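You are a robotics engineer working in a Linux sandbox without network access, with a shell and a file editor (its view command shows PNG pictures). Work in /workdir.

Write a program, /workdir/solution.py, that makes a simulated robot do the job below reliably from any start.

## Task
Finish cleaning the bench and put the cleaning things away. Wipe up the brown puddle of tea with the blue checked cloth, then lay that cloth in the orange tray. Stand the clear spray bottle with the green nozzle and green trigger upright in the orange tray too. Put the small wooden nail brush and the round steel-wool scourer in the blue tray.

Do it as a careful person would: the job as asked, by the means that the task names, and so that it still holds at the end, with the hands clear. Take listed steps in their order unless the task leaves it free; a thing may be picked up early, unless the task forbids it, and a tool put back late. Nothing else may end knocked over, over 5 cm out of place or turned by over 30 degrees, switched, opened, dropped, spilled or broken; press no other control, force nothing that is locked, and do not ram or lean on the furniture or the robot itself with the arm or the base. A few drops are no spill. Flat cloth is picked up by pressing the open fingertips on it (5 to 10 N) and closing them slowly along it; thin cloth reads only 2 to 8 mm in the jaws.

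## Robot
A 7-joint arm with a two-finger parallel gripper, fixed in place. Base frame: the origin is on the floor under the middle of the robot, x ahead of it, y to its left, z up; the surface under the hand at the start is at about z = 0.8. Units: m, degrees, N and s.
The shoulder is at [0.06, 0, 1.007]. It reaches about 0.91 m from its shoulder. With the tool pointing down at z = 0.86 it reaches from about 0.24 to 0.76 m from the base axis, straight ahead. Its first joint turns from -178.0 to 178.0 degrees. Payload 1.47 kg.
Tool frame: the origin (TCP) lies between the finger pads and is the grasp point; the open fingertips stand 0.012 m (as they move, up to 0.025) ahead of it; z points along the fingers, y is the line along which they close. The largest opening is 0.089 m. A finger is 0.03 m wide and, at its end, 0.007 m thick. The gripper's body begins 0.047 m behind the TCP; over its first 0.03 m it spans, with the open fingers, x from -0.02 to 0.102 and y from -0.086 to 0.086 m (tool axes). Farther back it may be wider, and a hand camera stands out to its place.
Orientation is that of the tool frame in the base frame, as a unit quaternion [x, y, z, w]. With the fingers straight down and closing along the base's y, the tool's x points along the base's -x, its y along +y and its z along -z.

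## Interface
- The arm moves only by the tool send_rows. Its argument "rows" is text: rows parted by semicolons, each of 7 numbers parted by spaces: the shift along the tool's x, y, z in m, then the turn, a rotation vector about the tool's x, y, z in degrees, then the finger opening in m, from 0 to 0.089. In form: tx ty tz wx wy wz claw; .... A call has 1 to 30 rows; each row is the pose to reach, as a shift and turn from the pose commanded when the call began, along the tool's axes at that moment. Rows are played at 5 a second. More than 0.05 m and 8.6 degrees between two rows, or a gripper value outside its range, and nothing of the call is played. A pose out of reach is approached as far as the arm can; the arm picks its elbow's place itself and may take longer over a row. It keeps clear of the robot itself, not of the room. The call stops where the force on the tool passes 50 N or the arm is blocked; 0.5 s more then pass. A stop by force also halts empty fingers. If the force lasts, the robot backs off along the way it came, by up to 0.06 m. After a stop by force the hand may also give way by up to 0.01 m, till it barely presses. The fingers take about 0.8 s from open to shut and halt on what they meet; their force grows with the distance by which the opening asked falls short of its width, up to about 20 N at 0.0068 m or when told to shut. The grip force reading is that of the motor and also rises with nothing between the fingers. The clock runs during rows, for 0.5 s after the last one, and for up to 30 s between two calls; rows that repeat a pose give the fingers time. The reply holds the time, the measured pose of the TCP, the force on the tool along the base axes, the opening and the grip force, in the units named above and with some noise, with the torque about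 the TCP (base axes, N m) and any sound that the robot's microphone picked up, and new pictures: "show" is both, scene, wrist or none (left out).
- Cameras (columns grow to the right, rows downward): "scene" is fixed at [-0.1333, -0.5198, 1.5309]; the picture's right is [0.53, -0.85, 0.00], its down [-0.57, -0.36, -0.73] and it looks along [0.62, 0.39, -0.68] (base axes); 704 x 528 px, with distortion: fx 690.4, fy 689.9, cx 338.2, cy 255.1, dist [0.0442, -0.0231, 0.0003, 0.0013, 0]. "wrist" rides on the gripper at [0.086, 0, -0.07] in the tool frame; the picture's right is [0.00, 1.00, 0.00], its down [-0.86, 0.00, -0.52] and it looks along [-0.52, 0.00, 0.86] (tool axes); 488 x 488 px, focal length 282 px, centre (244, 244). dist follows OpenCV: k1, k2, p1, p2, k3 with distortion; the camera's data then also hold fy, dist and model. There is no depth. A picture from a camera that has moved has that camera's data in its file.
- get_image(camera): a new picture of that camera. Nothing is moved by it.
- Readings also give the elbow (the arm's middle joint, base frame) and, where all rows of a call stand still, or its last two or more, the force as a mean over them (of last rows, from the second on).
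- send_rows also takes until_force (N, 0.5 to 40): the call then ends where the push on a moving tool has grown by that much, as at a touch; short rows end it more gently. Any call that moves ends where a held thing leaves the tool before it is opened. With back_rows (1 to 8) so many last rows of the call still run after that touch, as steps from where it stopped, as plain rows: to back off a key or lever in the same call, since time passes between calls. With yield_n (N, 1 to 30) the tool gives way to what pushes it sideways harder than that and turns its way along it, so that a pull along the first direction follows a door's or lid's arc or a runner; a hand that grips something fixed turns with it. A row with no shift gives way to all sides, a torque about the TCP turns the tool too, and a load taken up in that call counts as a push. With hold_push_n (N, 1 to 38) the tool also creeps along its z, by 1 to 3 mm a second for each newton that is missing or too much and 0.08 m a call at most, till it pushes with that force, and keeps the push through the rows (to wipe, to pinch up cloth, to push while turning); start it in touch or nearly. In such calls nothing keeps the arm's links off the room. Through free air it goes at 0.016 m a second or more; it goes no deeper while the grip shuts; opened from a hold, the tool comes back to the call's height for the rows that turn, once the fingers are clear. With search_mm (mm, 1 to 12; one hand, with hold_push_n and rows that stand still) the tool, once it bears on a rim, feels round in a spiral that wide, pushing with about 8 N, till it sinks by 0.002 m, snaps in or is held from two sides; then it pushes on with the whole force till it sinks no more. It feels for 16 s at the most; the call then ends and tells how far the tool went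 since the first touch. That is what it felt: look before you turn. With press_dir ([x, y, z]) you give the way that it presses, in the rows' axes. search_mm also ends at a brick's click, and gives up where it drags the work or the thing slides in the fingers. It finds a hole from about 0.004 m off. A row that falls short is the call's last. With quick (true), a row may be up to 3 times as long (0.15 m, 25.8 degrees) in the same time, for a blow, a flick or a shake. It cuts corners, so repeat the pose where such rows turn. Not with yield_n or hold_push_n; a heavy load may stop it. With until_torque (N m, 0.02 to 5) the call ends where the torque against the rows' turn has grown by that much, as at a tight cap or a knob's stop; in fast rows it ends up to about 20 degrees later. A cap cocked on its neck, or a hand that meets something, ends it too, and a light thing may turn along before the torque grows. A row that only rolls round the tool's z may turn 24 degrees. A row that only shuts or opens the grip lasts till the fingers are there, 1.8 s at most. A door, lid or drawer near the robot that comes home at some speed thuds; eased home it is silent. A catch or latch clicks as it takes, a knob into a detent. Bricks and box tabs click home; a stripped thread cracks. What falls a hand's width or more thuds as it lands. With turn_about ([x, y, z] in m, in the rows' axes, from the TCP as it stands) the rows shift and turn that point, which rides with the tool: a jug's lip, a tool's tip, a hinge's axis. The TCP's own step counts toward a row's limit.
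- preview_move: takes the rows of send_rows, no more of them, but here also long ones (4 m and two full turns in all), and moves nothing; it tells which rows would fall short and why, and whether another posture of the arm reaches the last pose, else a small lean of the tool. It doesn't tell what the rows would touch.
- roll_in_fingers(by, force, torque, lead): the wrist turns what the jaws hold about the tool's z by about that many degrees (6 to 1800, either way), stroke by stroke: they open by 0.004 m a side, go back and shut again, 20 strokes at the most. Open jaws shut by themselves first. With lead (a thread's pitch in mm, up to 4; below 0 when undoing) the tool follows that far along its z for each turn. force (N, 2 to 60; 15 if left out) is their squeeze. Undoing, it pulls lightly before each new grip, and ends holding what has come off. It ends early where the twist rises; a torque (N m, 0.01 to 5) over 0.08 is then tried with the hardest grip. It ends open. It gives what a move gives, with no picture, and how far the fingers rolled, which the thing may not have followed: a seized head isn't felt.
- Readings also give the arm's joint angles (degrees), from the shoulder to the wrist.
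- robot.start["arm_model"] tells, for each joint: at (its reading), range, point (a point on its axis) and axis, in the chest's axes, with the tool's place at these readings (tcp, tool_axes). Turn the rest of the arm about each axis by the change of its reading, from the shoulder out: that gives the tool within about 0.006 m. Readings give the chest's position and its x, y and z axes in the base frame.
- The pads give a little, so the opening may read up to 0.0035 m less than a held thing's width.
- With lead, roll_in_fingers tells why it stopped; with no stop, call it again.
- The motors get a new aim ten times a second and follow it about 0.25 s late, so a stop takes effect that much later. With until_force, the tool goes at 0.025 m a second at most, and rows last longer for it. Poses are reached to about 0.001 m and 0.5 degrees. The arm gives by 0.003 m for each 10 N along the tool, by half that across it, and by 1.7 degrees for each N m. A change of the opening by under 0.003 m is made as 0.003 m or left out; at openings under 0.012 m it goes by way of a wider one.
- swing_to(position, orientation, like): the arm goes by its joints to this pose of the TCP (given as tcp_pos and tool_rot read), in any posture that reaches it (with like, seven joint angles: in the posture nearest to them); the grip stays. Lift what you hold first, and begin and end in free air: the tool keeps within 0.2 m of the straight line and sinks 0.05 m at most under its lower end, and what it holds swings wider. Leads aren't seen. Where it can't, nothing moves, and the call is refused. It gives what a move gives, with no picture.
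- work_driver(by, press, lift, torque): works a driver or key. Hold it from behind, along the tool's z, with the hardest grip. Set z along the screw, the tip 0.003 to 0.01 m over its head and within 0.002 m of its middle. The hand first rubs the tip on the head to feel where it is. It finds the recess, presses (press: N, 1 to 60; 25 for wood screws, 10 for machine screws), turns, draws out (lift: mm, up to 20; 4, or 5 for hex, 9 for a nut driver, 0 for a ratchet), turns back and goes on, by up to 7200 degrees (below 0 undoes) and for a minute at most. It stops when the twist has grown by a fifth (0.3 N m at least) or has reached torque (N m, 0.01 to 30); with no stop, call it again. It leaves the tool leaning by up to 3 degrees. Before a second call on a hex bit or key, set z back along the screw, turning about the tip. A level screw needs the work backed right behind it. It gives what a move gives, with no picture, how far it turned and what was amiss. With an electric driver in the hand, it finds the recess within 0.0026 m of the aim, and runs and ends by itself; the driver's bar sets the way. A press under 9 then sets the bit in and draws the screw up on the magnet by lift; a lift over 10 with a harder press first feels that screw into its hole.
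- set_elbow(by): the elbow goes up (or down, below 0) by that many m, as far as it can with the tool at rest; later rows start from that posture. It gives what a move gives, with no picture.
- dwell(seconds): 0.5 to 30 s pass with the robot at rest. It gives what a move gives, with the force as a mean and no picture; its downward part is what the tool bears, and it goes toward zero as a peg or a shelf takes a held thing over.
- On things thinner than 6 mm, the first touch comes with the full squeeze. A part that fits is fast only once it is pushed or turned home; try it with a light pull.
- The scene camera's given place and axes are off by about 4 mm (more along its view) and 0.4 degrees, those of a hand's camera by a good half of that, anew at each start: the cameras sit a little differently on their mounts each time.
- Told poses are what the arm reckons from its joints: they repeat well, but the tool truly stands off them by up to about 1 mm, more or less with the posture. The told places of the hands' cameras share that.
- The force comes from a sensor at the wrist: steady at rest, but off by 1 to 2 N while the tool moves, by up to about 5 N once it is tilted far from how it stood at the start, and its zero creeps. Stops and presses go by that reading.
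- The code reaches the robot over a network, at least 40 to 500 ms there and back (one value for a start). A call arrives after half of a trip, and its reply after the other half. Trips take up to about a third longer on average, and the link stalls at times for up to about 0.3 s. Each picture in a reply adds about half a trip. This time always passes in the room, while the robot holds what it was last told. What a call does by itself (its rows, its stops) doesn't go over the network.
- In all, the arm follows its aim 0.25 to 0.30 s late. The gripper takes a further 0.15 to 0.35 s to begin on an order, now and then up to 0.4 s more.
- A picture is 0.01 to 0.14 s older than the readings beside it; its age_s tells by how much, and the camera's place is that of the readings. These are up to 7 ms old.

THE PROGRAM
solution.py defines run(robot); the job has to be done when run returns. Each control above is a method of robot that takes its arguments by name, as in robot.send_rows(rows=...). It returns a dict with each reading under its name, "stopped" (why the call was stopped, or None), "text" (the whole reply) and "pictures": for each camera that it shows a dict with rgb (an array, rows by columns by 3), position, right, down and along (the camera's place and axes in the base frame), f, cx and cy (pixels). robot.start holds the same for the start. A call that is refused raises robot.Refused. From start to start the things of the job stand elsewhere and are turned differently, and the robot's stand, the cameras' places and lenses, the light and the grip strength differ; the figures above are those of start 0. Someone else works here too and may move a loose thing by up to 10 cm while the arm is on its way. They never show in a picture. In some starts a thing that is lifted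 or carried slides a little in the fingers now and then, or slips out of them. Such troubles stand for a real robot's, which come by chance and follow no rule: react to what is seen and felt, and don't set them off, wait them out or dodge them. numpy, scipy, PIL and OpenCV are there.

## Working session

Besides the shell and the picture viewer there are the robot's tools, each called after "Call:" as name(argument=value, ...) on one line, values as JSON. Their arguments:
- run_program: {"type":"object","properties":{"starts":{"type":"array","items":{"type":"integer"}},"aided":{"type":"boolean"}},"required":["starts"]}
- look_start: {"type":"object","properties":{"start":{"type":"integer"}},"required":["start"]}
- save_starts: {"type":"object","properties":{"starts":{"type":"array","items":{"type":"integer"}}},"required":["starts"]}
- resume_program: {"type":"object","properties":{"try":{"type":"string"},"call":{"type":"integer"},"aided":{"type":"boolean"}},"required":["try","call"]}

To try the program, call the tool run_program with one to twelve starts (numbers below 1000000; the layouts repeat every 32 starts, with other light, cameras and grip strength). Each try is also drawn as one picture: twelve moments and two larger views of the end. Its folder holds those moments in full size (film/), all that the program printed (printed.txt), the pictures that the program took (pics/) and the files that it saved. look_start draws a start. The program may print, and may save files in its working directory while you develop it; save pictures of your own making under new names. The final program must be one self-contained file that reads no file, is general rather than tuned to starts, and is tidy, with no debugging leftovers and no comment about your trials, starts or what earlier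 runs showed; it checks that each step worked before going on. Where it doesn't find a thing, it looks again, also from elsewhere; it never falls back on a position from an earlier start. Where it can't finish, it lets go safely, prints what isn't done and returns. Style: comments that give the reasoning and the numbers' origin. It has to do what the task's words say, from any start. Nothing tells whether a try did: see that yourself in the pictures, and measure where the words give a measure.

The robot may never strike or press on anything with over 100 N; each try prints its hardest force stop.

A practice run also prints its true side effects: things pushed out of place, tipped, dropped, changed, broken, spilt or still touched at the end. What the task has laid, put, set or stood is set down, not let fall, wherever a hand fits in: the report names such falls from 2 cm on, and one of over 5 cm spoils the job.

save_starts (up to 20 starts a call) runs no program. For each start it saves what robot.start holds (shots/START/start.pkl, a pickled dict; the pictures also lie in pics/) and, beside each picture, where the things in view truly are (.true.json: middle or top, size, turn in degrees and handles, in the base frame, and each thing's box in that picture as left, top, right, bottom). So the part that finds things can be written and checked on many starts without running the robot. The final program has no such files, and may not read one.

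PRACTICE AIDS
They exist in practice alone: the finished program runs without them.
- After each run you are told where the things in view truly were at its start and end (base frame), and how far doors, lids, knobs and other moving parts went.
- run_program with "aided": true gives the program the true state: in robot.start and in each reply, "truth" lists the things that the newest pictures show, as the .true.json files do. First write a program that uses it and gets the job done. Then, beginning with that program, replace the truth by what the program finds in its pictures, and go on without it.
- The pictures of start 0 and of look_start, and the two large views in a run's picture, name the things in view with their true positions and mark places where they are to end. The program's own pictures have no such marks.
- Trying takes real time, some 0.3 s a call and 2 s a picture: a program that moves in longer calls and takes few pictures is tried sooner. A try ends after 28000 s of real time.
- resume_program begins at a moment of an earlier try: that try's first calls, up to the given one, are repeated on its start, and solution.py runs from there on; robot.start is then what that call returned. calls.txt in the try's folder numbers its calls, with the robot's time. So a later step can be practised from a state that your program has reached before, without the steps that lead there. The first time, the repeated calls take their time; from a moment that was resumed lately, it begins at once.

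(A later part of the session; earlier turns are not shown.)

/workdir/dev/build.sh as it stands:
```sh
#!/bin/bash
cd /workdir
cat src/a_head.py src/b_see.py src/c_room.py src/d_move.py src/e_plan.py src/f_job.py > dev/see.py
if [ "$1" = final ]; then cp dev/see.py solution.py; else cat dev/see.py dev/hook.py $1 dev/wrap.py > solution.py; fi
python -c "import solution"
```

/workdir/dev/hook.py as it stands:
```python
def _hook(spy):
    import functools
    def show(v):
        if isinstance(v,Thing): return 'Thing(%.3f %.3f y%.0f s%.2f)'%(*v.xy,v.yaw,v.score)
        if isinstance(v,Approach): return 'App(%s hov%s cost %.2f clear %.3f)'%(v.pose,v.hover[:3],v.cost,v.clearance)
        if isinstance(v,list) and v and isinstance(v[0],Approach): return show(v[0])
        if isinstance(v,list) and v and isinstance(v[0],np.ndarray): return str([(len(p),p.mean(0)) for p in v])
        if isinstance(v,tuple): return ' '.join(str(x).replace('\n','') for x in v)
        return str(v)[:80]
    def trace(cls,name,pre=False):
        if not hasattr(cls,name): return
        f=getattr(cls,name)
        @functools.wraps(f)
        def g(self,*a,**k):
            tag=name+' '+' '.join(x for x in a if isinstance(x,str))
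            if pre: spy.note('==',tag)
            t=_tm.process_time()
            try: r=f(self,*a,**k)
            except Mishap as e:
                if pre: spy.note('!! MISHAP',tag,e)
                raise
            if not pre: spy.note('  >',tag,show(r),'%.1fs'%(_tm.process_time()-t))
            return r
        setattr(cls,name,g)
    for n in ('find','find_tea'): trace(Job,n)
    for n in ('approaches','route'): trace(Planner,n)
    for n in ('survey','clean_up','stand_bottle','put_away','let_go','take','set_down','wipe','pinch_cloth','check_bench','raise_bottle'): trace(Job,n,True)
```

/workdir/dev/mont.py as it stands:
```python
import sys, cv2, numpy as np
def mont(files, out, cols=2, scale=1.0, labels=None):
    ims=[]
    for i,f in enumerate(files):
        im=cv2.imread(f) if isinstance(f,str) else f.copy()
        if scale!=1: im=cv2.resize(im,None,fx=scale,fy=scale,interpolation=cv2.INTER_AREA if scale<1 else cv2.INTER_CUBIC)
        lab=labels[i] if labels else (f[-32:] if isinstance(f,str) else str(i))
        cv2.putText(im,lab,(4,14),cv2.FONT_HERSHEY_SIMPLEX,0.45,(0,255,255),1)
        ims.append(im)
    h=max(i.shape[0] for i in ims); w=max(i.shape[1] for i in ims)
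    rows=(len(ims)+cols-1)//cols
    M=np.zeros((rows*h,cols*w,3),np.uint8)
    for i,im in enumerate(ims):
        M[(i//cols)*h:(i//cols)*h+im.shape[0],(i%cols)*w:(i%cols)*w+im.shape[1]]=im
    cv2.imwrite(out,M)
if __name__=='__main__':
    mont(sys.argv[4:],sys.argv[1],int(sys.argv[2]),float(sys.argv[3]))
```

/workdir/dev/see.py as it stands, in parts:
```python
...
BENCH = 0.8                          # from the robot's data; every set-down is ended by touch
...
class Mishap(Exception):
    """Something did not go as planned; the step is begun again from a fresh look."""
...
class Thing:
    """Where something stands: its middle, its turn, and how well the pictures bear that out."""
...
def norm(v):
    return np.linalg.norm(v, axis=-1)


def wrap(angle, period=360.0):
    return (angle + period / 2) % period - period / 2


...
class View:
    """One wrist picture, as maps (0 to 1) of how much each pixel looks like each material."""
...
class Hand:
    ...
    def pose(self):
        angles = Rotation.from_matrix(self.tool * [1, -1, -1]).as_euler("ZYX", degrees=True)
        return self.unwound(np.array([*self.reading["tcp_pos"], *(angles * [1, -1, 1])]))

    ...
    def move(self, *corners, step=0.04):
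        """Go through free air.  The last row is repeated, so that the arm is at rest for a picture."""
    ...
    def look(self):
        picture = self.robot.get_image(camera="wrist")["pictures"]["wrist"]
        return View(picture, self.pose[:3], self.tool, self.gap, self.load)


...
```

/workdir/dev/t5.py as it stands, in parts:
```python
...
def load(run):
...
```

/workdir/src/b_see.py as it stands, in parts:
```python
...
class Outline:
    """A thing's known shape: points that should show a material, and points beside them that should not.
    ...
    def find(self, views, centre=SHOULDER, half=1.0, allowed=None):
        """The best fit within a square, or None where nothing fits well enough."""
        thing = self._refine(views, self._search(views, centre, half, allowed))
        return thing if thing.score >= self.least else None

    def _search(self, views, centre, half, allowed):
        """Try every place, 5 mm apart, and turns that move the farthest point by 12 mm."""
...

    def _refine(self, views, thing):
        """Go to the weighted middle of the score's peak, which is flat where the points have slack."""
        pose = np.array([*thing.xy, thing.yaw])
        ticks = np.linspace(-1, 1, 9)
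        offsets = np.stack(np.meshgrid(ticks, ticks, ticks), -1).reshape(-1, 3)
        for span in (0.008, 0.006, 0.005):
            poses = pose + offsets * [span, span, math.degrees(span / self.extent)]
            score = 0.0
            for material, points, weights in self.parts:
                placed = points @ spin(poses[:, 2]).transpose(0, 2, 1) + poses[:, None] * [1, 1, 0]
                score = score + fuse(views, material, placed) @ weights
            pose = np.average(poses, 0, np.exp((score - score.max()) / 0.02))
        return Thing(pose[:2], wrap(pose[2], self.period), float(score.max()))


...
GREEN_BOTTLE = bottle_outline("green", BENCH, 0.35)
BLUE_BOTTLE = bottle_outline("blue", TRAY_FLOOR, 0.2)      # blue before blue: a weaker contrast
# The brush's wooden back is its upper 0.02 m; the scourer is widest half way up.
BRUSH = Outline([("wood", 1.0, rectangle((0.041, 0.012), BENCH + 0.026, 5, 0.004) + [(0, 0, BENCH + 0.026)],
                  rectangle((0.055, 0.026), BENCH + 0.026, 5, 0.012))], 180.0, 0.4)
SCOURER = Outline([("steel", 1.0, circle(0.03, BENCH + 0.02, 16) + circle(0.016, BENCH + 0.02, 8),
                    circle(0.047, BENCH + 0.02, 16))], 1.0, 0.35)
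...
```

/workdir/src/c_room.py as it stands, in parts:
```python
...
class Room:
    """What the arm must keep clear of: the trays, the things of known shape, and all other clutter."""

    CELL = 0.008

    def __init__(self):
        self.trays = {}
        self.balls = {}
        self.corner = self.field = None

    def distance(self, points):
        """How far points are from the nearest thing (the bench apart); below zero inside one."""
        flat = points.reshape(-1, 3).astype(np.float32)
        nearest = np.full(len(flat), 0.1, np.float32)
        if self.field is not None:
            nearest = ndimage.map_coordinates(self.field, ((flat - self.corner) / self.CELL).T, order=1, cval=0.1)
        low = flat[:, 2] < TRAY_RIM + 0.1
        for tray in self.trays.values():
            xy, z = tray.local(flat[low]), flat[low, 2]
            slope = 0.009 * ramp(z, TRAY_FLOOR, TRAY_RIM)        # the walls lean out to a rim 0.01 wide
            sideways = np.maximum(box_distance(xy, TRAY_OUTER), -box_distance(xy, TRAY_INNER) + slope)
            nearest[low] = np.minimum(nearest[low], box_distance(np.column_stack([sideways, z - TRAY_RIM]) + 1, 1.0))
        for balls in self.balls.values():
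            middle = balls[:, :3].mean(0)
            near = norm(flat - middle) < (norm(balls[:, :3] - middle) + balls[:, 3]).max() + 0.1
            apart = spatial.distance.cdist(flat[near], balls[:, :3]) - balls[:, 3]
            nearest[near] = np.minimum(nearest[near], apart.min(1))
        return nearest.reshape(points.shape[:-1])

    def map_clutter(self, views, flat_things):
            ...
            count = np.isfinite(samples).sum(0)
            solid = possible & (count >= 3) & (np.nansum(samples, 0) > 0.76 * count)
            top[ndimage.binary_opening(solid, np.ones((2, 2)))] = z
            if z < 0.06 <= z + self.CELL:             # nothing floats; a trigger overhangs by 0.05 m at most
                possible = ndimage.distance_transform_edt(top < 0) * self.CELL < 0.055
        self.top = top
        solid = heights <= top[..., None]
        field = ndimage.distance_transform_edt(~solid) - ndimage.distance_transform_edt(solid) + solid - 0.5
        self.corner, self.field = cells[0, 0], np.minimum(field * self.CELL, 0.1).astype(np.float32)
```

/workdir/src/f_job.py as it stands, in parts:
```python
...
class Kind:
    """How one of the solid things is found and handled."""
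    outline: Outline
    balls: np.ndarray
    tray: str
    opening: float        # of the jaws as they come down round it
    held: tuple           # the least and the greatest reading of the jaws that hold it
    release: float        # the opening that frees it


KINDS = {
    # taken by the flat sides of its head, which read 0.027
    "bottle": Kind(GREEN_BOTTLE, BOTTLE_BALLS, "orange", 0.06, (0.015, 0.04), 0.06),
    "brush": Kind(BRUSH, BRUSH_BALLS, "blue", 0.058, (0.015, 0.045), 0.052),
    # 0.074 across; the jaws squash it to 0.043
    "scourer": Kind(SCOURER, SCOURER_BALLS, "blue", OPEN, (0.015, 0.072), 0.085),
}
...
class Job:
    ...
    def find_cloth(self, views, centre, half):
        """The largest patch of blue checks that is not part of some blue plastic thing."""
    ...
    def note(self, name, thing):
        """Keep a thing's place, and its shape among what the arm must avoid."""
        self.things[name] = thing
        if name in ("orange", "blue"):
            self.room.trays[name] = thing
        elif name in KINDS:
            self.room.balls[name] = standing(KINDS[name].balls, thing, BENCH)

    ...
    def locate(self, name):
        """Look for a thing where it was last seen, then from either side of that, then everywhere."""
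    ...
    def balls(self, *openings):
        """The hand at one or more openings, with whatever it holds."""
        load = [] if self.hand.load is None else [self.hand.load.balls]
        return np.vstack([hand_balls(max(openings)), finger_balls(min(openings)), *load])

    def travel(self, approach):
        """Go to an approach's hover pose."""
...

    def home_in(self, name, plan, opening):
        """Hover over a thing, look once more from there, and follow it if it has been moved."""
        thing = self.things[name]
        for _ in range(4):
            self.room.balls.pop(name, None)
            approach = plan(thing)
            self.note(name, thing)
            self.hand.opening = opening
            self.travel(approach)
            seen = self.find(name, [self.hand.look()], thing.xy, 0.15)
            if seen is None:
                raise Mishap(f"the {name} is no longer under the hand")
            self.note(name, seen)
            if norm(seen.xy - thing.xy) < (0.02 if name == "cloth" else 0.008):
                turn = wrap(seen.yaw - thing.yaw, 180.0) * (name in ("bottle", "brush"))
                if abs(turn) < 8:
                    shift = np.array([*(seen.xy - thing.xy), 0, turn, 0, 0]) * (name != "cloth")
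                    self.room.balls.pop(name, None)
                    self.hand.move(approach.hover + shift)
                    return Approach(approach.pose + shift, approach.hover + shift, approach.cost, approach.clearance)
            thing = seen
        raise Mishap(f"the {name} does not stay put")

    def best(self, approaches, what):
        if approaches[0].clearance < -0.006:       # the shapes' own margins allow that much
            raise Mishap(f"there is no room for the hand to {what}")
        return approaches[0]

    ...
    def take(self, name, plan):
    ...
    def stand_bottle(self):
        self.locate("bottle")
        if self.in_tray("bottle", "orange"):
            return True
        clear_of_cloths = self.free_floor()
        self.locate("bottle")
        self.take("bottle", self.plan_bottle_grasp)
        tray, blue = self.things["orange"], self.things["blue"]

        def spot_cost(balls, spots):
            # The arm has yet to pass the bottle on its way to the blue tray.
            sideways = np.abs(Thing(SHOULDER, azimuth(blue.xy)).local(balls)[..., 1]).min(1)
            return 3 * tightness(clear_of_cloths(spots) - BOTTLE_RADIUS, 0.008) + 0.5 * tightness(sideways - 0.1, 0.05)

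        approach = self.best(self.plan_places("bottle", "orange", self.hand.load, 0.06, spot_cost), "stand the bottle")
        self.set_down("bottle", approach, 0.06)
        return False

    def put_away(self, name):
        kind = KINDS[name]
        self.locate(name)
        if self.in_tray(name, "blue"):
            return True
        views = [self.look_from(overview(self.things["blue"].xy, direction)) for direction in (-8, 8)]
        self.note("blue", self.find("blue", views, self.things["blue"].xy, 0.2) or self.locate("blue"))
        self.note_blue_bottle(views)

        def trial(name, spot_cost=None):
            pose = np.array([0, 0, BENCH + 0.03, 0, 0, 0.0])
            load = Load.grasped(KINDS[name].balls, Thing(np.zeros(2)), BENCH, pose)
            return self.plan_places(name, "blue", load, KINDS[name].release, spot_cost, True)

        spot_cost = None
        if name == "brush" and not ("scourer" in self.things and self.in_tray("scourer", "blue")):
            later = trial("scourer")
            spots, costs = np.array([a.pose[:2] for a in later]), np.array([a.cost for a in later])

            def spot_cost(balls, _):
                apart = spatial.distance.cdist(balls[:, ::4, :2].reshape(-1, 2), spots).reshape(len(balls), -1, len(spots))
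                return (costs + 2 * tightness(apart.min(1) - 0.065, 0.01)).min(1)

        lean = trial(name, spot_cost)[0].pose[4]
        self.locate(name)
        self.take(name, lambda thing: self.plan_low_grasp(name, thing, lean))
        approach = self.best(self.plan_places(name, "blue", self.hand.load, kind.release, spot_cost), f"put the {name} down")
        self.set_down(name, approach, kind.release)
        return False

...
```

```bash
cd /workdir; cat > dev/lg.sh <<'E'
#!/bin/bash
# condensed log: dev/lg.sh run [from] [to]
grep -v -E "^[0-9]+ (swing_to|send_rows 2 )" /workdir/runs/$1/log.txt | sed -e 's/q \[.*\] *$//' -e 's/stopped in row/row/' -e 's/the force on the tool changed by as much as was asked.*/touch/' | sed -n "${2:-1},${3:-400}p" | cut -c1-210
E
chmod +x dev/lg.sh; dev/lg.sh 009_start0 14 100; tail -1 runs/009_start0/log.txt
```

```text
19 image wrist
22 image wrist
25 image wrist
28 image wrist
31 image wrist
34 image wrist
37 image wrist
40 image wrist
  > find orange Thing(0.413 0.134 y80 s0.79) 0.5s
  > find blue Thing(0.758 -0.043 y-90 s0.82) 0.5s
  > find cloth Thing(0.374 -0.283 y0 s1.00) 0.4s
  > find bottle Thing(0.348 -0.463 y90 s0.77) 1.1s
  > find brush Thing(0.515 -0.174 y4 s0.99) 0.2s
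  > find scourer Thing(0.653 -0.416 y-0 s0.96) 0.2s
  > find_tea  [(542, array([ 0.409, -0.084]))] 0.3s
== clean_up 
43 image wrist
46 image wrist
  > find orange Thing(0.412 0.136 y80 s0.87) 0.0s
49 image wrist
REFUSED swing_to it found no way there; nothing moved
50 send_rows 5  t 71.8 p [0.317, -0.112, 1.2193] F [0.0, 0.3, -0.7] gap 0.0888 
51 image wrist
  > find_tea  [(3110, array([ 0.409, -0.083]))] 0.0s
REFUSED swing_to it found no way there; nothing moved
52 send_rows 5  t 74.4 p [0.3062, -0.223, 1.22] F [0.0, 0.4, -0.5] gap 0.0888 
53 image wrist
  > find cloth Thing(0.373 -0.283 y0 s1.00) 0.0s
== pinch_cloth 
  > approaches  App([ 0.373 -0.282  0.826 92.792  0.     0.   ] hov[ 0.373 -0.282  0.936] cost 0.09 clear 0.026) 0.4s
  > route  [[ 0.329 -0.243  1.125  2.623 20.087  0.177] [ 0.351 -0.262  1.031 47.707 10.043  0.089] [ 0.373 -0.282  0.936 92.792  0.     0.   ]] 0.028986284881830214 0.4s
54 send_rows 28  t 82.2 p [0.3682, -0.2781, 0.955] F [-0.2, 0.5, -0.4] gap 0.0548 
55 send_rows 3  t 83.6 p [0.3732, -0.2814, 0.9355] F [-0.2, 0.5, -0.3] gap 0.0548 
56 image wrist
  > find cloth Thing(0.376 -0.281 y0 s1.00) 0.0s
58 send_rows 25 {'until_force': 5.0} t 91.2 p [0.3744, -0.2821, 0.8257] F [-0.2, 0.5, 1.7] gap 0.0552 q [62, -18, -104, 137, -27, 42, -115] STOP row 25: touch
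59 send_rows 5 {'hold_push_n': 7} t 93.0 p [0.3747, -0.2818, 0.8251] F [-1.2, 0.7, 7.2] gap 0.0556 
60 send_rows 21 {'hold_push_n': 7} t 106.5 p [0.3748, -0.2821, 0.8283] F [-1.2, 0.4, 7.9] gap 0.0084 
61 send_rows 10  t 109.3 p [0.372, -0.2812, 0.9338] F [-0.2, 0.3, -0.9] gap 0.0076 
== wipe 
  > approaches  App([ 0.411 -0.081  0.87  -7.999 -0.    -0.   ] hov[ 0.411 -0.081  0.91 ] cost 0.45 clear 0.019) 0.1s
  > route  [[ 0.376 -0.231  0.9   81.089  0.066 -0.216] [ 0.383 -0.165  0.9   10.253  0.013 -0.044] [ 0.411 -0.081  0.91  -7.999 -0.    -0.   ]] 0.030000001490116127 0.4s
62 send_rows 20  t 114.6 p [0.4107, -0.08, 0.9093] F [-0.1, 0.5, -0.8] gap 0.0064 
63 send_rows 20 {'until_force': 4.0} t 118.8 p [0.4111, -0.0822, 0.8393] F [0.3, 0.5, 1.0] gap 0.0064 q [16, -10, -30, 150, -8, 39, 0] STOP row 17: touch
64 send_rows 28 {'hold_push_n': 6} t 125.2 p [0.3762, -0.0794, 0.8332] F [0.7, 2.8, 6.2] gap 0.0064 
65 send_rows 28 {'hold_push_n': 6} t 131.7 p [0.4118, -0.0835, 0.8333] F [0.7, -1.0, 5.3] gap 0.0068 
66 send_rows 7  t 133.9 p [0.4088, -0.08, 0.9075] F [-0.3, 0.6, -0.9] gap 0.0064 
== check_bench 
  > approaches  App([ 0.303 -0.116  0.95  16.608 22.     0.   ] hov[ 0.303 -0.116  0.951] cost 0.09 clear 0.030) 0.1s
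  > route  [[ 0.395 -0.083  0.907  2.048  8.539 -0.018] [ 0.346 -0.102  0.922 11.184 16.985 -0.007] [ 0.303 -0.116  0.951 16.608 22.     0.   ]] 0.030000001490116127 0.3s
67 send_rows 10  t 137.2 p [0.3026, -0.1153, 0.95] F [-0.1, 0.7, -0.8] gap 0.0064 
68 image wrist
  > find_tea  [] 0.0s
  > approaches  App([   0.368    0.194    0.874 -114.445    0.       0.   ] hov[0.368 0.194 0.954] cost 2.38 clear 0.011) 1.3s
  > route  [[   0.332   -0.097    0.934    1.596   19.566    0.187] [   0.381   -0.047    0.952 -112.233    0.373    0.004] [   0.368    0.194    0.954 -114.445    0.       0.   ]] 0.029079962730407714 0.5s
69 send_rows 28  t 146.0 p [0.3784, 0.0066, 0.9529] F [-0.2, 0.4, -0.7] gap 0.006 
70 send_rows 8  t 148.6 p [0.3674, 0.1934, 0.9545] F [0.0, 0.5, -0.8] gap 0.006 
71 send_rows 27 {'until_force': 2.0} t 154.4 p [0.3674, 0.1934, 0.8425] F [-0.2, 0.9, 0.5] gap 0.0064 q [-11, -11, 44, 149, 13, 40, 137] STOP row 25: touch
72 send_rows 8  t 157.1 p [0.368, 0.1936, 0.843] F [-0.2, 0.6, -0.3] gap 0.03 
73 send_rows 9  t 159.8 p [0.3672, 0.1939, 0.9343] F [-0.1, 0.7, -0.7] gap 0.03 
== clean_up 
  > route  [[   0.367    0.194    1.023 -114.337    0.062    0.096] [   0.367    0.194    1.111 -114.337    0.062    0.096] [   0.367    0.194    1.2   -114.337    0.062    0.096]] 0.030000001490116127 0.0s
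74 send_rows 10  t 162.8 p [0.368, 0.1932, 1.1994] F [0.0, 0.7, -0.6] gap 0.03 
77 image wrist
80 image wrist
  > find orange Thing(0.412 0.135 y80 s0.88) 0.1s
83 image wrist
REFUSED swing_to it found no way there; nothing moved
84 send_rows 5  t 177.9 p [0.3163, -0.1127, 1.2195] F [-0.1, 0.4, -0.6] gap 0.0884 
85 image wrist
  > find_tea  [] 0.0s
88 image wrist
  > find cloth Thing(0.368 0.191 y67 s1.00) 0.0s
== stand_bottle 
91 image wrist
  > find bottle Thing(0.348 -0.458 y91 s0.77) 0.0s
94 image wrist
97 image wrist
  > find orange Thing(0.412 0.136 y80 s0.88) 0.1s
100 image wrist
  > find bottle Thing(0.347 -0.456 y91 s0.79) 0.0s
== take bottle
  > approaches  App([  0.347  -0.456   1.045 -88.809   0.      0.   ] hov[ 0.347 -0.456  1.125] cost 0.22 clear 0.030) 0.1s
  > route  [[  0.316  -0.407   1.188 -68.059  19.993  -0.283] [  0.331  -0.431   1.156 -78.434   9.997  -0.142] [  0.347  -0.456   1.125 -88.809   0.      0.   ]] 0.030000001490116127 0.0s
101 send_rows 13  t 203.6 p [0.3468, -0.4555, 1.1258] F [-0.3, 0.6, -0.3] gap 0.0596 
102 image wrist
  > find bottle Thing(0.347 -0.417 y89 s0.46) 0.0s
real 364
```

View /workdir/runs/009_start0/film.png

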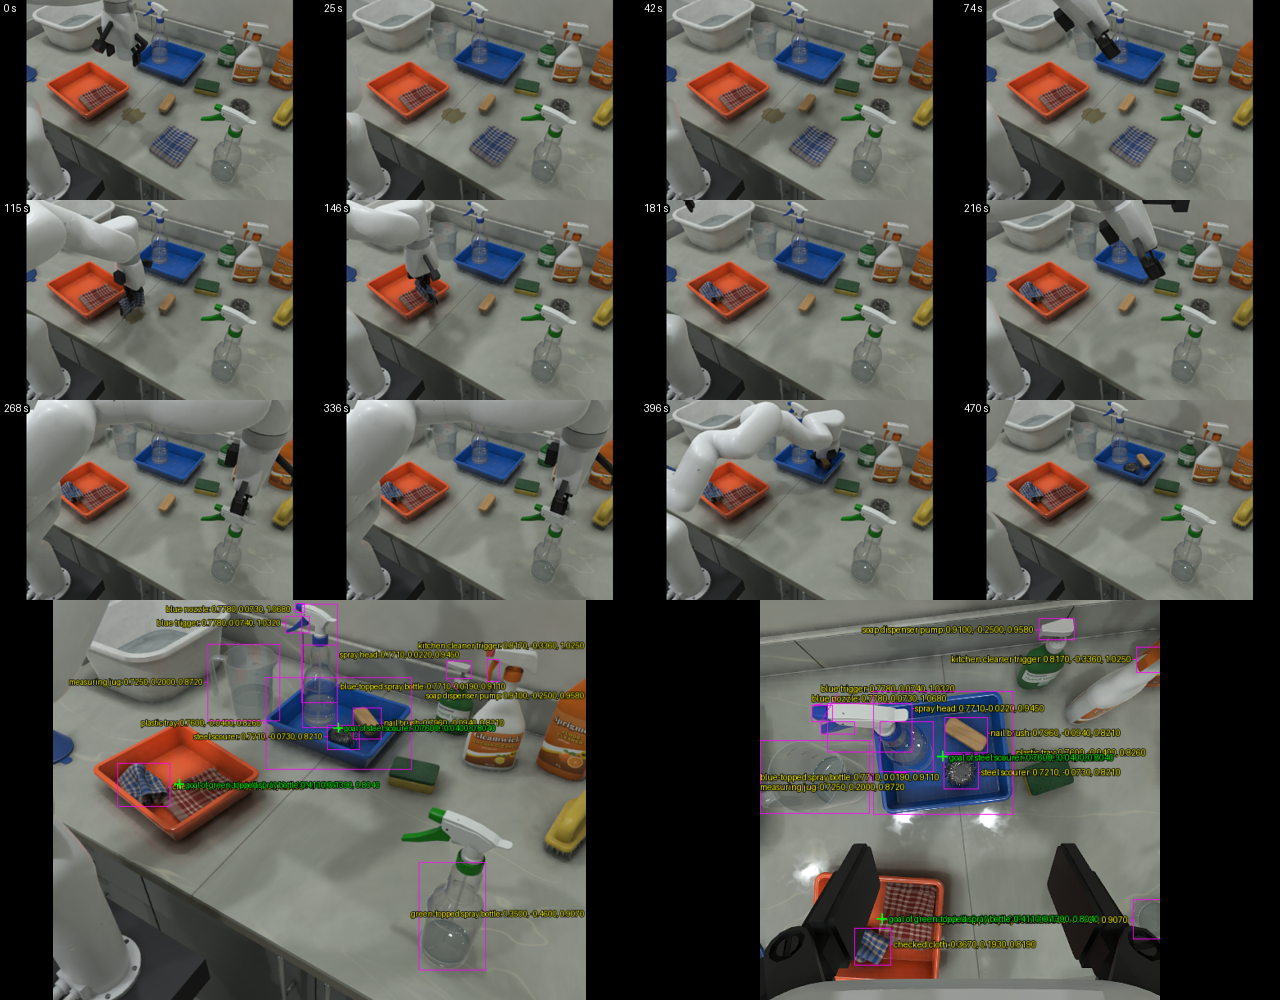

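```bash
cd /workdir; ls runs/009_start0/pics | grep -c png; cat > dev/pv.py <<'E'
# pv.py run material[,material] n1 n2 ... : picture and material maps of numbered calls
import sys; sys.path.insert(0,'dev')
from t5 import *
run='runs/'+sys.argv[1]; C=pickle.load(open(run+'/calls.pkl','rb')); ims=[]; mats=[m for m in sys.argv[2].split(',') if m!='-']
def view(n):
    r=C[n][2]; rd=r['reading']; d=r['pictures']['wrist']
    v=View(d,np.array(rd['tcp_pos']),Rotation.from_quat(rd['tool_rot']).as_matrix(),rd['finger_gap']); v.rgb=d['rgb']; return v
for n in map(int,sys.argv[3:]):
    v=view(n); ims.append(np.ascontiguousarray(v.rgb[...,::-1]))
    if mats:
        m=np.zeros(v.rgb.shape,np.float32)
        for k,name in enumerate(mats): m[...,2-k]=np.nan_to_num(v.maps[name],nan=0.2)*255
        ims.append(m.astype(np.uint8))
mont(ims,'view/m1.png',4,0.75 if len(ims)>3 else 1)
E
grep -n -A12 "^102 image" runs/009_start0/log.txt | grep -E "image|find"; python dev/pv.py 009_start0 white,green 100 102 104 106 2>&1 | tail -1
```

```text
73
148:102 image wrist
149-  > find bottle Thing(0.347 -0.417 y89 s0.46) 0.0s
153-104 image wrist
154-  > find bottle None 0.0s
KeyError: 'reading'
```

```bash
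cd /workdir; python dev/pv.py 009_start0 white,green 100 102 104 2>&1 | tail -1
```

```text
(no output)
```

View /workdir/view/m1.png

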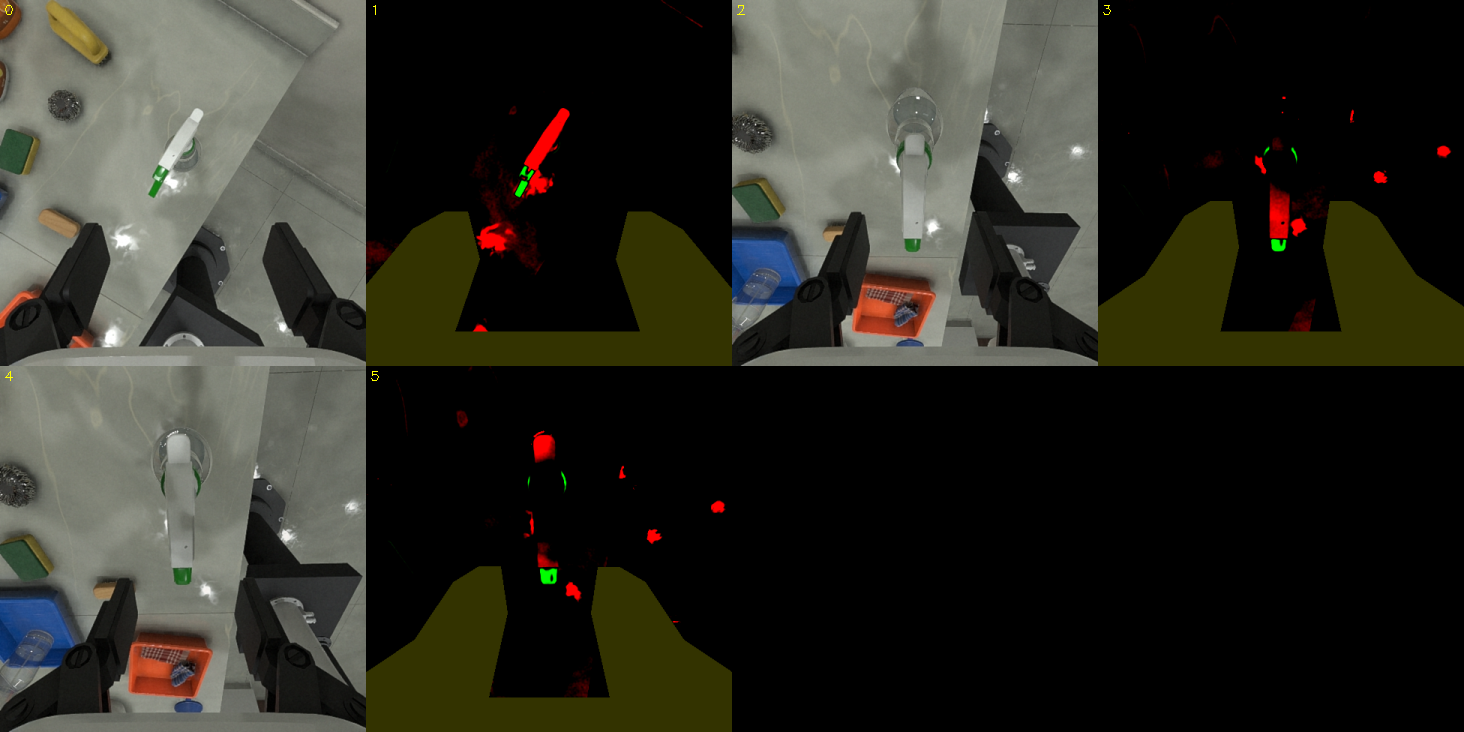

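```bash
cd /workdir; dev/lg.sh 009_start0 | awk '/put_away brush/{f=1} f' | grep -v image | cut -c1-190 | head -70
```

```text
== put_away brush
  > route  [[  0.347  -0.416   1.19  -90.81   -0.083   0.243] [  0.347  -0.416   1.195 -90.81   -0.083   0.243] [  0.347  -0.416   1.2   -90.81   -0.083   0.243]] 0.030000001490116127 0.0s
195 send_rows 4  t 345.4 p [0.3467, -0.4169, 1.1999] F [-0.5, 0.9, -0.6] gap 0.0888 
  > find brush Thing(0.516 -0.174 y2 s1.00) 0.0s
  > find blue Thing(0.760 -0.044 y90 s0.87) 0.1s
  > approaches  App([ 0.729 -0.084  0.834 20.402  0.959  1.125] hov[ 0.729 -0.084  0.914] cost 0.18 clear 0.020) 1.8s
  > approaches  App([ 0.795 -0.1    0.834 52.224 16.53  -5.648] hov[ 0.788 -0.104  0.914] cost 1.14 clear 0.018) 2.1s
  > find brush Thing(0.517 -0.174 y2 s1.00) 0.0s
== take brush
  > approaches  App([ 0.513 -0.174  0.831  2.032 16.513 -0.134] hov[ 0.506 -0.174  0.911] cost 0.07 clear 0.030) 1.0s
  > route  [[  0.457  -0.152   1.117 -13.447  25.178  -0.141] [  0.481  -0.163   1.014  -5.708  20.845  -0.138] [  0.506  -0.174   0.911   2.032  16.513  -0.134]] 0.030000001490116127 0.0s
208 send_rows 10  t 368.4 p [0.5077, -0.1742, 0.9114] F [-0.4, 0.7, -0.3] gap 0.058 
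  > find brush Thing(0.512 -0.174 y3 s1.00) 0.0s
211 send_rows 17 {'until_force': 3.0} t 374.5 p [0.5099, -0.1737, 0.8311] F [-0.4, 0.5, -0.7] gap 0.058 
212 send_rows 11  t 378.3 p [0.5099, -0.1734, 0.8313] F [-0.3, 0.5, -0.6] gap 0.0356 
213 send_rows 6  t 380.4 p [0.5042, -0.1747, 0.8867] F [-0.2, 0.6, -1.3] gap 0.0356 
  > approaches  App([ 0.792 -0.098  0.839 52.983 21.07  -4.355] hov[ 0.783 -0.106  0.919] cost 1.03 clear 0.019) 2.2s
== set_down brush
  > route  [[ 0.567 -0.161  0.887 31.166 19.053 -2.393] [ 0.596 -0.117  0.909 50.272 20.819 -4.111] [ 0.783 -0.106  0.919 52.983 21.07  -4.355]] 0.025594595432281493 0.5s
214 send_rows 18  t 387.5 p [0.7832, -0.1066, 0.9185] F [-0.4, 0.7, -1.4] gap 0.0356 
215 send_rows 12 {'until_force': 2.0} t 390.7 p [0.7896, -0.1005, 0.8638] F [-0.2, 0.6, -1.1] gap 0.0356 
216 send_rows 14 {'until_force': 2.0} t 393.6 p [0.7916, -0.0984, 0.8392] F [-0.1, 0.4, -0.1] gap 0.0356 q [5, 58, -31, 61, 50, 61, -86] STOP row 11: touch
217 send_rows 9  t 396.5 p [0.7915, -0.0984, 0.8392] F [-0.2, 0.3, -0.5] gap 0.0524 
218 send_rows 8  t 399.0 p [0.7839, -0.1067, 0.9182] F [-0.3, 0.6, -0.8] gap 0.0524 
== put_away brush
  > route  [[ 0.713 -0.116  0.918 52.775 20.952 -4.001] [ 0.673 -0.1    0.989 52.775 20.952 -4.001] [ 0.594 -0.079  1.2   52.775 20.952 -4.001]] 0.027971284836530684 0.3s
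219 send_rows 12  t 402.6 p [0.5943, -0.0789, 1.2004] F [-0.2, 0.2, -0.5] gap 0.0524 
  > find brush Thing(0.797 -0.097 y52 s1.00) 0.0s
== put_away scourer
  > find scourer Thing(0.652 -0.415 y-0 s0.97) 0.0s
  > find blue Thing(0.760 -0.044 y-90 s0.87) 0.1s
  > approaches  App([ 0.716 -0.084  0.834  9.411  0.509 -1.094] hov[ 0.716 -0.084  0.914] cost 0.30 clear 0.015) 1.9s
  > find scourer Thing(0.651 -0.415 y-0 s1.00) 0.0s
== take scourer
  > approaches  App([  0.65   -0.414   0.83  -40.198   8.465   0.12 ] hov[ 0.645 -0.411  0.91 ] cost 0.15 clear 0.030) 0.9s
  > route  [[  0.582  -0.368   1.117 -36.611  22.932  -0.304] [  0.613  -0.389   1.014 -38.404  15.698  -0.092] [  0.645  -0.411   0.91  -40.198   8.465   0.12 ]] 0.030000001490116127 0.0s
235 send_rows 10  t 431.7 p [0.6459, -0.4084, 0.9103] F [-0.6, 0.8, -0.2] gap 0.0884 
  > find scourer Thing(0.650 -0.414 y0 s0.99) 0.0s
238 send_rows 17 {'until_force': 3.0} t 437.7 p [0.6493, -0.4121, 0.8294] F [-0.8, 0.5, -0.4] gap 0.0884 
239 send_rows 11  t 441.9 p [0.6503, -0.4127, 0.8356] F [-1.2, 1.1, 4.9] gap 0.044 
240 send_rows 6  t 443.9 p [0.6458, -0.4103, 0.8811] F [-1.0, 0.5, -0.8] gap 0.044 
  > approaches  App([ 0.718 -0.075  0.84   9.469  6.251  0.015] hov[ 0.715 -0.075  0.92 ] cost 0.30 clear 0.016) 1.8s
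== set_down scourer
  > route  [[  0.577  -0.4     0.868 -16.103   7.044   0.035] [  0.569  -0.16    0.901   5.281   6.381   0.018] [  0.715  -0.075   0.92    9.469   6.251   0.015]] 0.01936469420790672 0.5s
241 send_rows 21  t 451.2 p [0.7155, -0.0749, 0.9192] F [-1.1, 0.6, -0.7] gap 0.044 
242 send_rows 11 {'until_force': 2.0} t 454.3 p [0.7175, -0.0747, 0.8652] F [-1.1, 0.6, -0.6] gap 0.044 
243 send_rows 14 {'until_force': 2.0} t 457.3 p [0.7179, -0.0743, 0.8406] F [-1.1, 0.7, 0.0] gap 0.044 q [-12, 40, 7, 82, -4, 51, -14] STOP row 11: touch
244 send_rows 9  t 461.0 p [0.7183, -0.074, 0.8403] F [-1.0, 0.6, -0.5] gap 0.0848 
245 send_rows 8  t 463.4 p [0.7142, -0.0759, 0.9213] F [-1.2, 0.7, -0.5] gap 0.0848 
== put_away scourer
  > route  [[ 0.664 -0.084  0.956  9.426  6.323 -0.061] [ 0.602 -0.054  1.131  9.426  6.323 -0.061] [ 0.596 -0.062  1.2    9.426  6.323 -0.061]] 0.026435515284538268 0.3s
246 send_rows 10  t 466.6 p [0.5955, -0.0626, 1.1991] F [-1.3, 0.7, -0.6] gap 0.0848 
  > find scourer Thing(0.716 -0.082 y-0 s0.56) 0.0s
real 364
```

```bash
cd /workdir; python - <<'E'
s=open('src/b_see.py').read()
s=s.replace('''        thing = self._refine(views, self._search(views, centre, half, allowed))
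        return thing if thing.score >= self.least else None
''','''        return self.confirm(views, self._search(views, centre, half, allowed))
''')
s=s.replace('''    def _refine(self, views, thing):
        """Go to the weighted middle of the score's peak, which is flat where the points have slack."""
''','''    def confirm(self, views, thing):
        """The best fit within about 0.015 m of an expected one, or None where nothing fits there.

        It goes to the weighted middle of the score's peak, which is flat where the points have slack.
        """
''')
s=s.replace('''        return Thing(pose[:2], wrap(pose[2], self.period), float(score.max()))
''','''        return Thing(pose[:2], wrap(pose[2], self.period), float(score.max())) if score.max() >= self.least else None
''')
s=s.replace('''BLUE_BOTTLE =''','''# From right above, the head hides the trigger and lies grey in the hand's shadow: nozzle and collar remain.
GREEN_TOP = Outline([("green", 0.6, [(x, y, BENCH + 0.268) for x in (0.05, 0.056) for y in (-0.004, 0.004)],
                      [(0.054, y, BENCH + 0.266) for y in (-0.012, 0.012)] + [(0.04, y, BENCH + 0.27) for y in (-0.003, 0.003)]),
                     ("green", 0.4, [(x, y, BENCH + 0.212) for x in (-0.004, 0.004) for y in (-0.017, 0.017)],
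                      [(0, y, BENCH + 0.212) for y in (-0.024, 0.024)])], 360.0, 0.45)
BLUE_BOTTLE =''')
open('src/b_see.py','w').write(s)
s=open('src/c_room.py').read()
s=s.replace('np.full(len(flat), 0.1,','np.full(len(flat), self.FAR,').replace('cval=0.1','cval=self.FAR').replace('TRAY_RIM + 0.1','TRAY_RIM + self.FAR').replace('.max() + 0.1','.max() + self.FAR').replace('self.CELL, 0.1)','self.CELL, self.FAR)')
s=s.replace('    CELL = 0.008\n','    CELL = 0.008      # of the clutter map\n    FAR = 0.13        # distances beyond this make no difference\n')
open('src/c_room.py','w').write(s)
s=open('src/f_job.py').read()
a=s.index('    def home_in('); b=s.index('    def best(')
s=s[:a]+'''    def home_in(self, name, plan, opening):
        """Hover over a thing, look once more from there, and follow it if it has been moved."""
        thing = self.locate(name)
        for _ in range(4):
            self.room.balls.pop(name, None)
            approach = plan(thing)
            self.note(name, thing)
            self.hand.opening = opening
            self.travel(approach)
            view = [self.hand.look()]
            seen = self.find_cloth(view, thing.xy, 0.15) if name == "cloth" else KINDS[name].near.confirm(view, thing)
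            if seen is not None and norm(seen.xy - thing.xy) < (0.02 if name == "cloth" else 0.01):
                if name != "cloth":
                    turn = 0.0 if name == "scourer" else wrap(seen.yaw - thing.yaw, 180.0)
                    shift = np.array([*(seen.xy - thing.xy), 0, turn, 0, 0])
                    approach.pose, approach.hover = approach.pose + shift, approach.hover + shift
                    self.things[name] = seen
                    self.room.balls.pop(name)
                    self.hand.move(approach.hover)
                return approach
            thing = self.locate(name)
        raise Mishap(f"the {name} does not stay put")

'''+s[b:]
s=s.replace('''    outline: Outline
''','''    outline: Outline      # as seen from afar
    near: Outline         # as seen from the hover pose
''').replace('Kind(GREEN_BOTTLE,','Kind(GREEN_BOTTLE, GREEN_TOP,').replace('Kind(BRUSH,','Kind(BRUSH, BRUSH,').replace('Kind(SCOURER,','Kind(SCOURER, SCOURER,')
s=s.replace('''        self.locate("bottle")
        self.take(''','''        self.take(''').replace('''        self.locate(name)
        self.take(''','''        self.take(''')
open('src/f_job.py','w').write(s)
s=open('dev/hook.py').read()
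s=s.replace("    for n in ('approaches'","    trace(Outline,'confirm') if 0 else 0\n    for n in ('home_in',): trace(Job,n)\n    for n in ('approaches'")
open('dev/hook.py','w').write(s)
E
dev/build.sh; cat > dev/t7.py <<'E'
import sys; sys.path.insert(0,'dev')
from t5 import *
C=pickle.load(open('runs/009_start0/calls.pkl','rb'))
def view(n):
    r=C[n][2]; rd=r['reading']; d=r['pictures']['wrist']
    v=View(d,np.array(rd['tcp_pos']),Rotation.from_quat(rd['tool_rot']).as_matrix(),rd['finger_gap']); v.rgb=d['rgb']; return v
for n in (102,104,100):
    v=view(n)
    for off in ((0,0,0),(0.006,0,0),(0,0.008,3),(-0.005,-0.008,-4),(0.02,0,0),(0,0.03,0),(0,-0.03,0)):
        print(n,off,GREEN_TOP.confirm([v],Thing(np.array([0.35+off[0],-0.46+off[1]]),90+off[2])))
E
python dev/t7.py | sed 's/np.float64//' | cut -c1-130
```

```text
102 (0, 0, 0) Thing(xy=array([ 0.35 , -0.456]), yaw=(92.49000286561738), score=0.689721816778183)
102 (0.006, 0, 0) Thing(xy=array([ 0.35 , -0.457]), yaw=(92.90211533203728), score=0.7023158803582191)
102 (0, 0.008, 3) Thing(xy=array([ 0.35 , -0.457]), yaw=(92.79258515371453), score=0.7033116348087788)
102 (-0.005, -0.008, -4) Thing(xy=array([ 0.35 , -0.457]), yaw=(93.0803671341925), score=0.6996224474161863)
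102 (0.02, 0, 0) Thing(xy=array([ 0.354, -0.456]), yaw=(97.51652023901568), score=0.6008769218809903)
102 (0, 0.03, 0) None
102 (0, -0.03, 0) None
104 (0, 0, 0) Thing(xy=array([ 0.35 , -0.457]), yaw=(92.6136662091493), score=0.786306643486023)
104 (0.006, 0, 0) Thing(xy=array([ 0.35 , -0.457]), yaw=(92.63167856722868), score=0.7866300404071808)
104 (0, 0.008, 3) Thing(xy=array([ 0.35 , -0.457]), yaw=(92.56867297570437), score=0.7864059269428253)
104 (-0.005, -0.008, -4) Thing(xy=array([ 0.349, -0.456]), yaw=(91.88184281004999), score=0.7024232313036919)
104 (0.02, 0, 0) Thing(xy=array([ 0.36 , -0.455]), yaw=(103.2766797347852), score=0.6)
104 (0, 0.03, 0) None
104 (0, -0.03, 0) None
100 (0, 0, 0) Thing(xy=array([ 0.351, -0.462]), yaw=(94.40903798587931), score=0.6079430291429162)
100 (0.006, 0, 0) Thing(xy=array([ 0.352, -0.462]), yaw=(95.31899790283376), score=0.6040903739631175)
100 (0, 0.008, 3) Thing(xy=array([ 0.352, -0.462]), yaw=(95.5740615260271), score=0.5991411790251733)
100 (-0.005, -0.008, -4) Thing(xy=array([ 0.35 , -0.463]), yaw=(92.81961075346476), score=0.6013579869642853)
100 (0.02, 0, 0) Thing(xy=array([ 0.357, -0.462]), yaw=(101.66606449616688), score=0.5946449808892793)
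100 (0, 0.03, 0) None
100 (0, -0.03, 0) None
```

```bash
cd /workdir; python - <<'E'
s=open('src/f_job.py').read()
s=s.replace('''                    turn = 0.0 if name == "scourer" else wrap(seen.yaw - thing.yaw, 180.0)
                    shift = np.array([*(seen.xy - thing.xy), 0, turn, 0, 0])
''','''                    shift = np.array([*(seen.xy - thing.xy), 0, 0, 0, 0])
''').replace("self.things[name] = seen\n","self.things[name] = Thing(seen.xy, thing.yaw)\n")
open('src/f_job.py','w').write(s)
E
dev/build.sh
```

```text
(no output)
```

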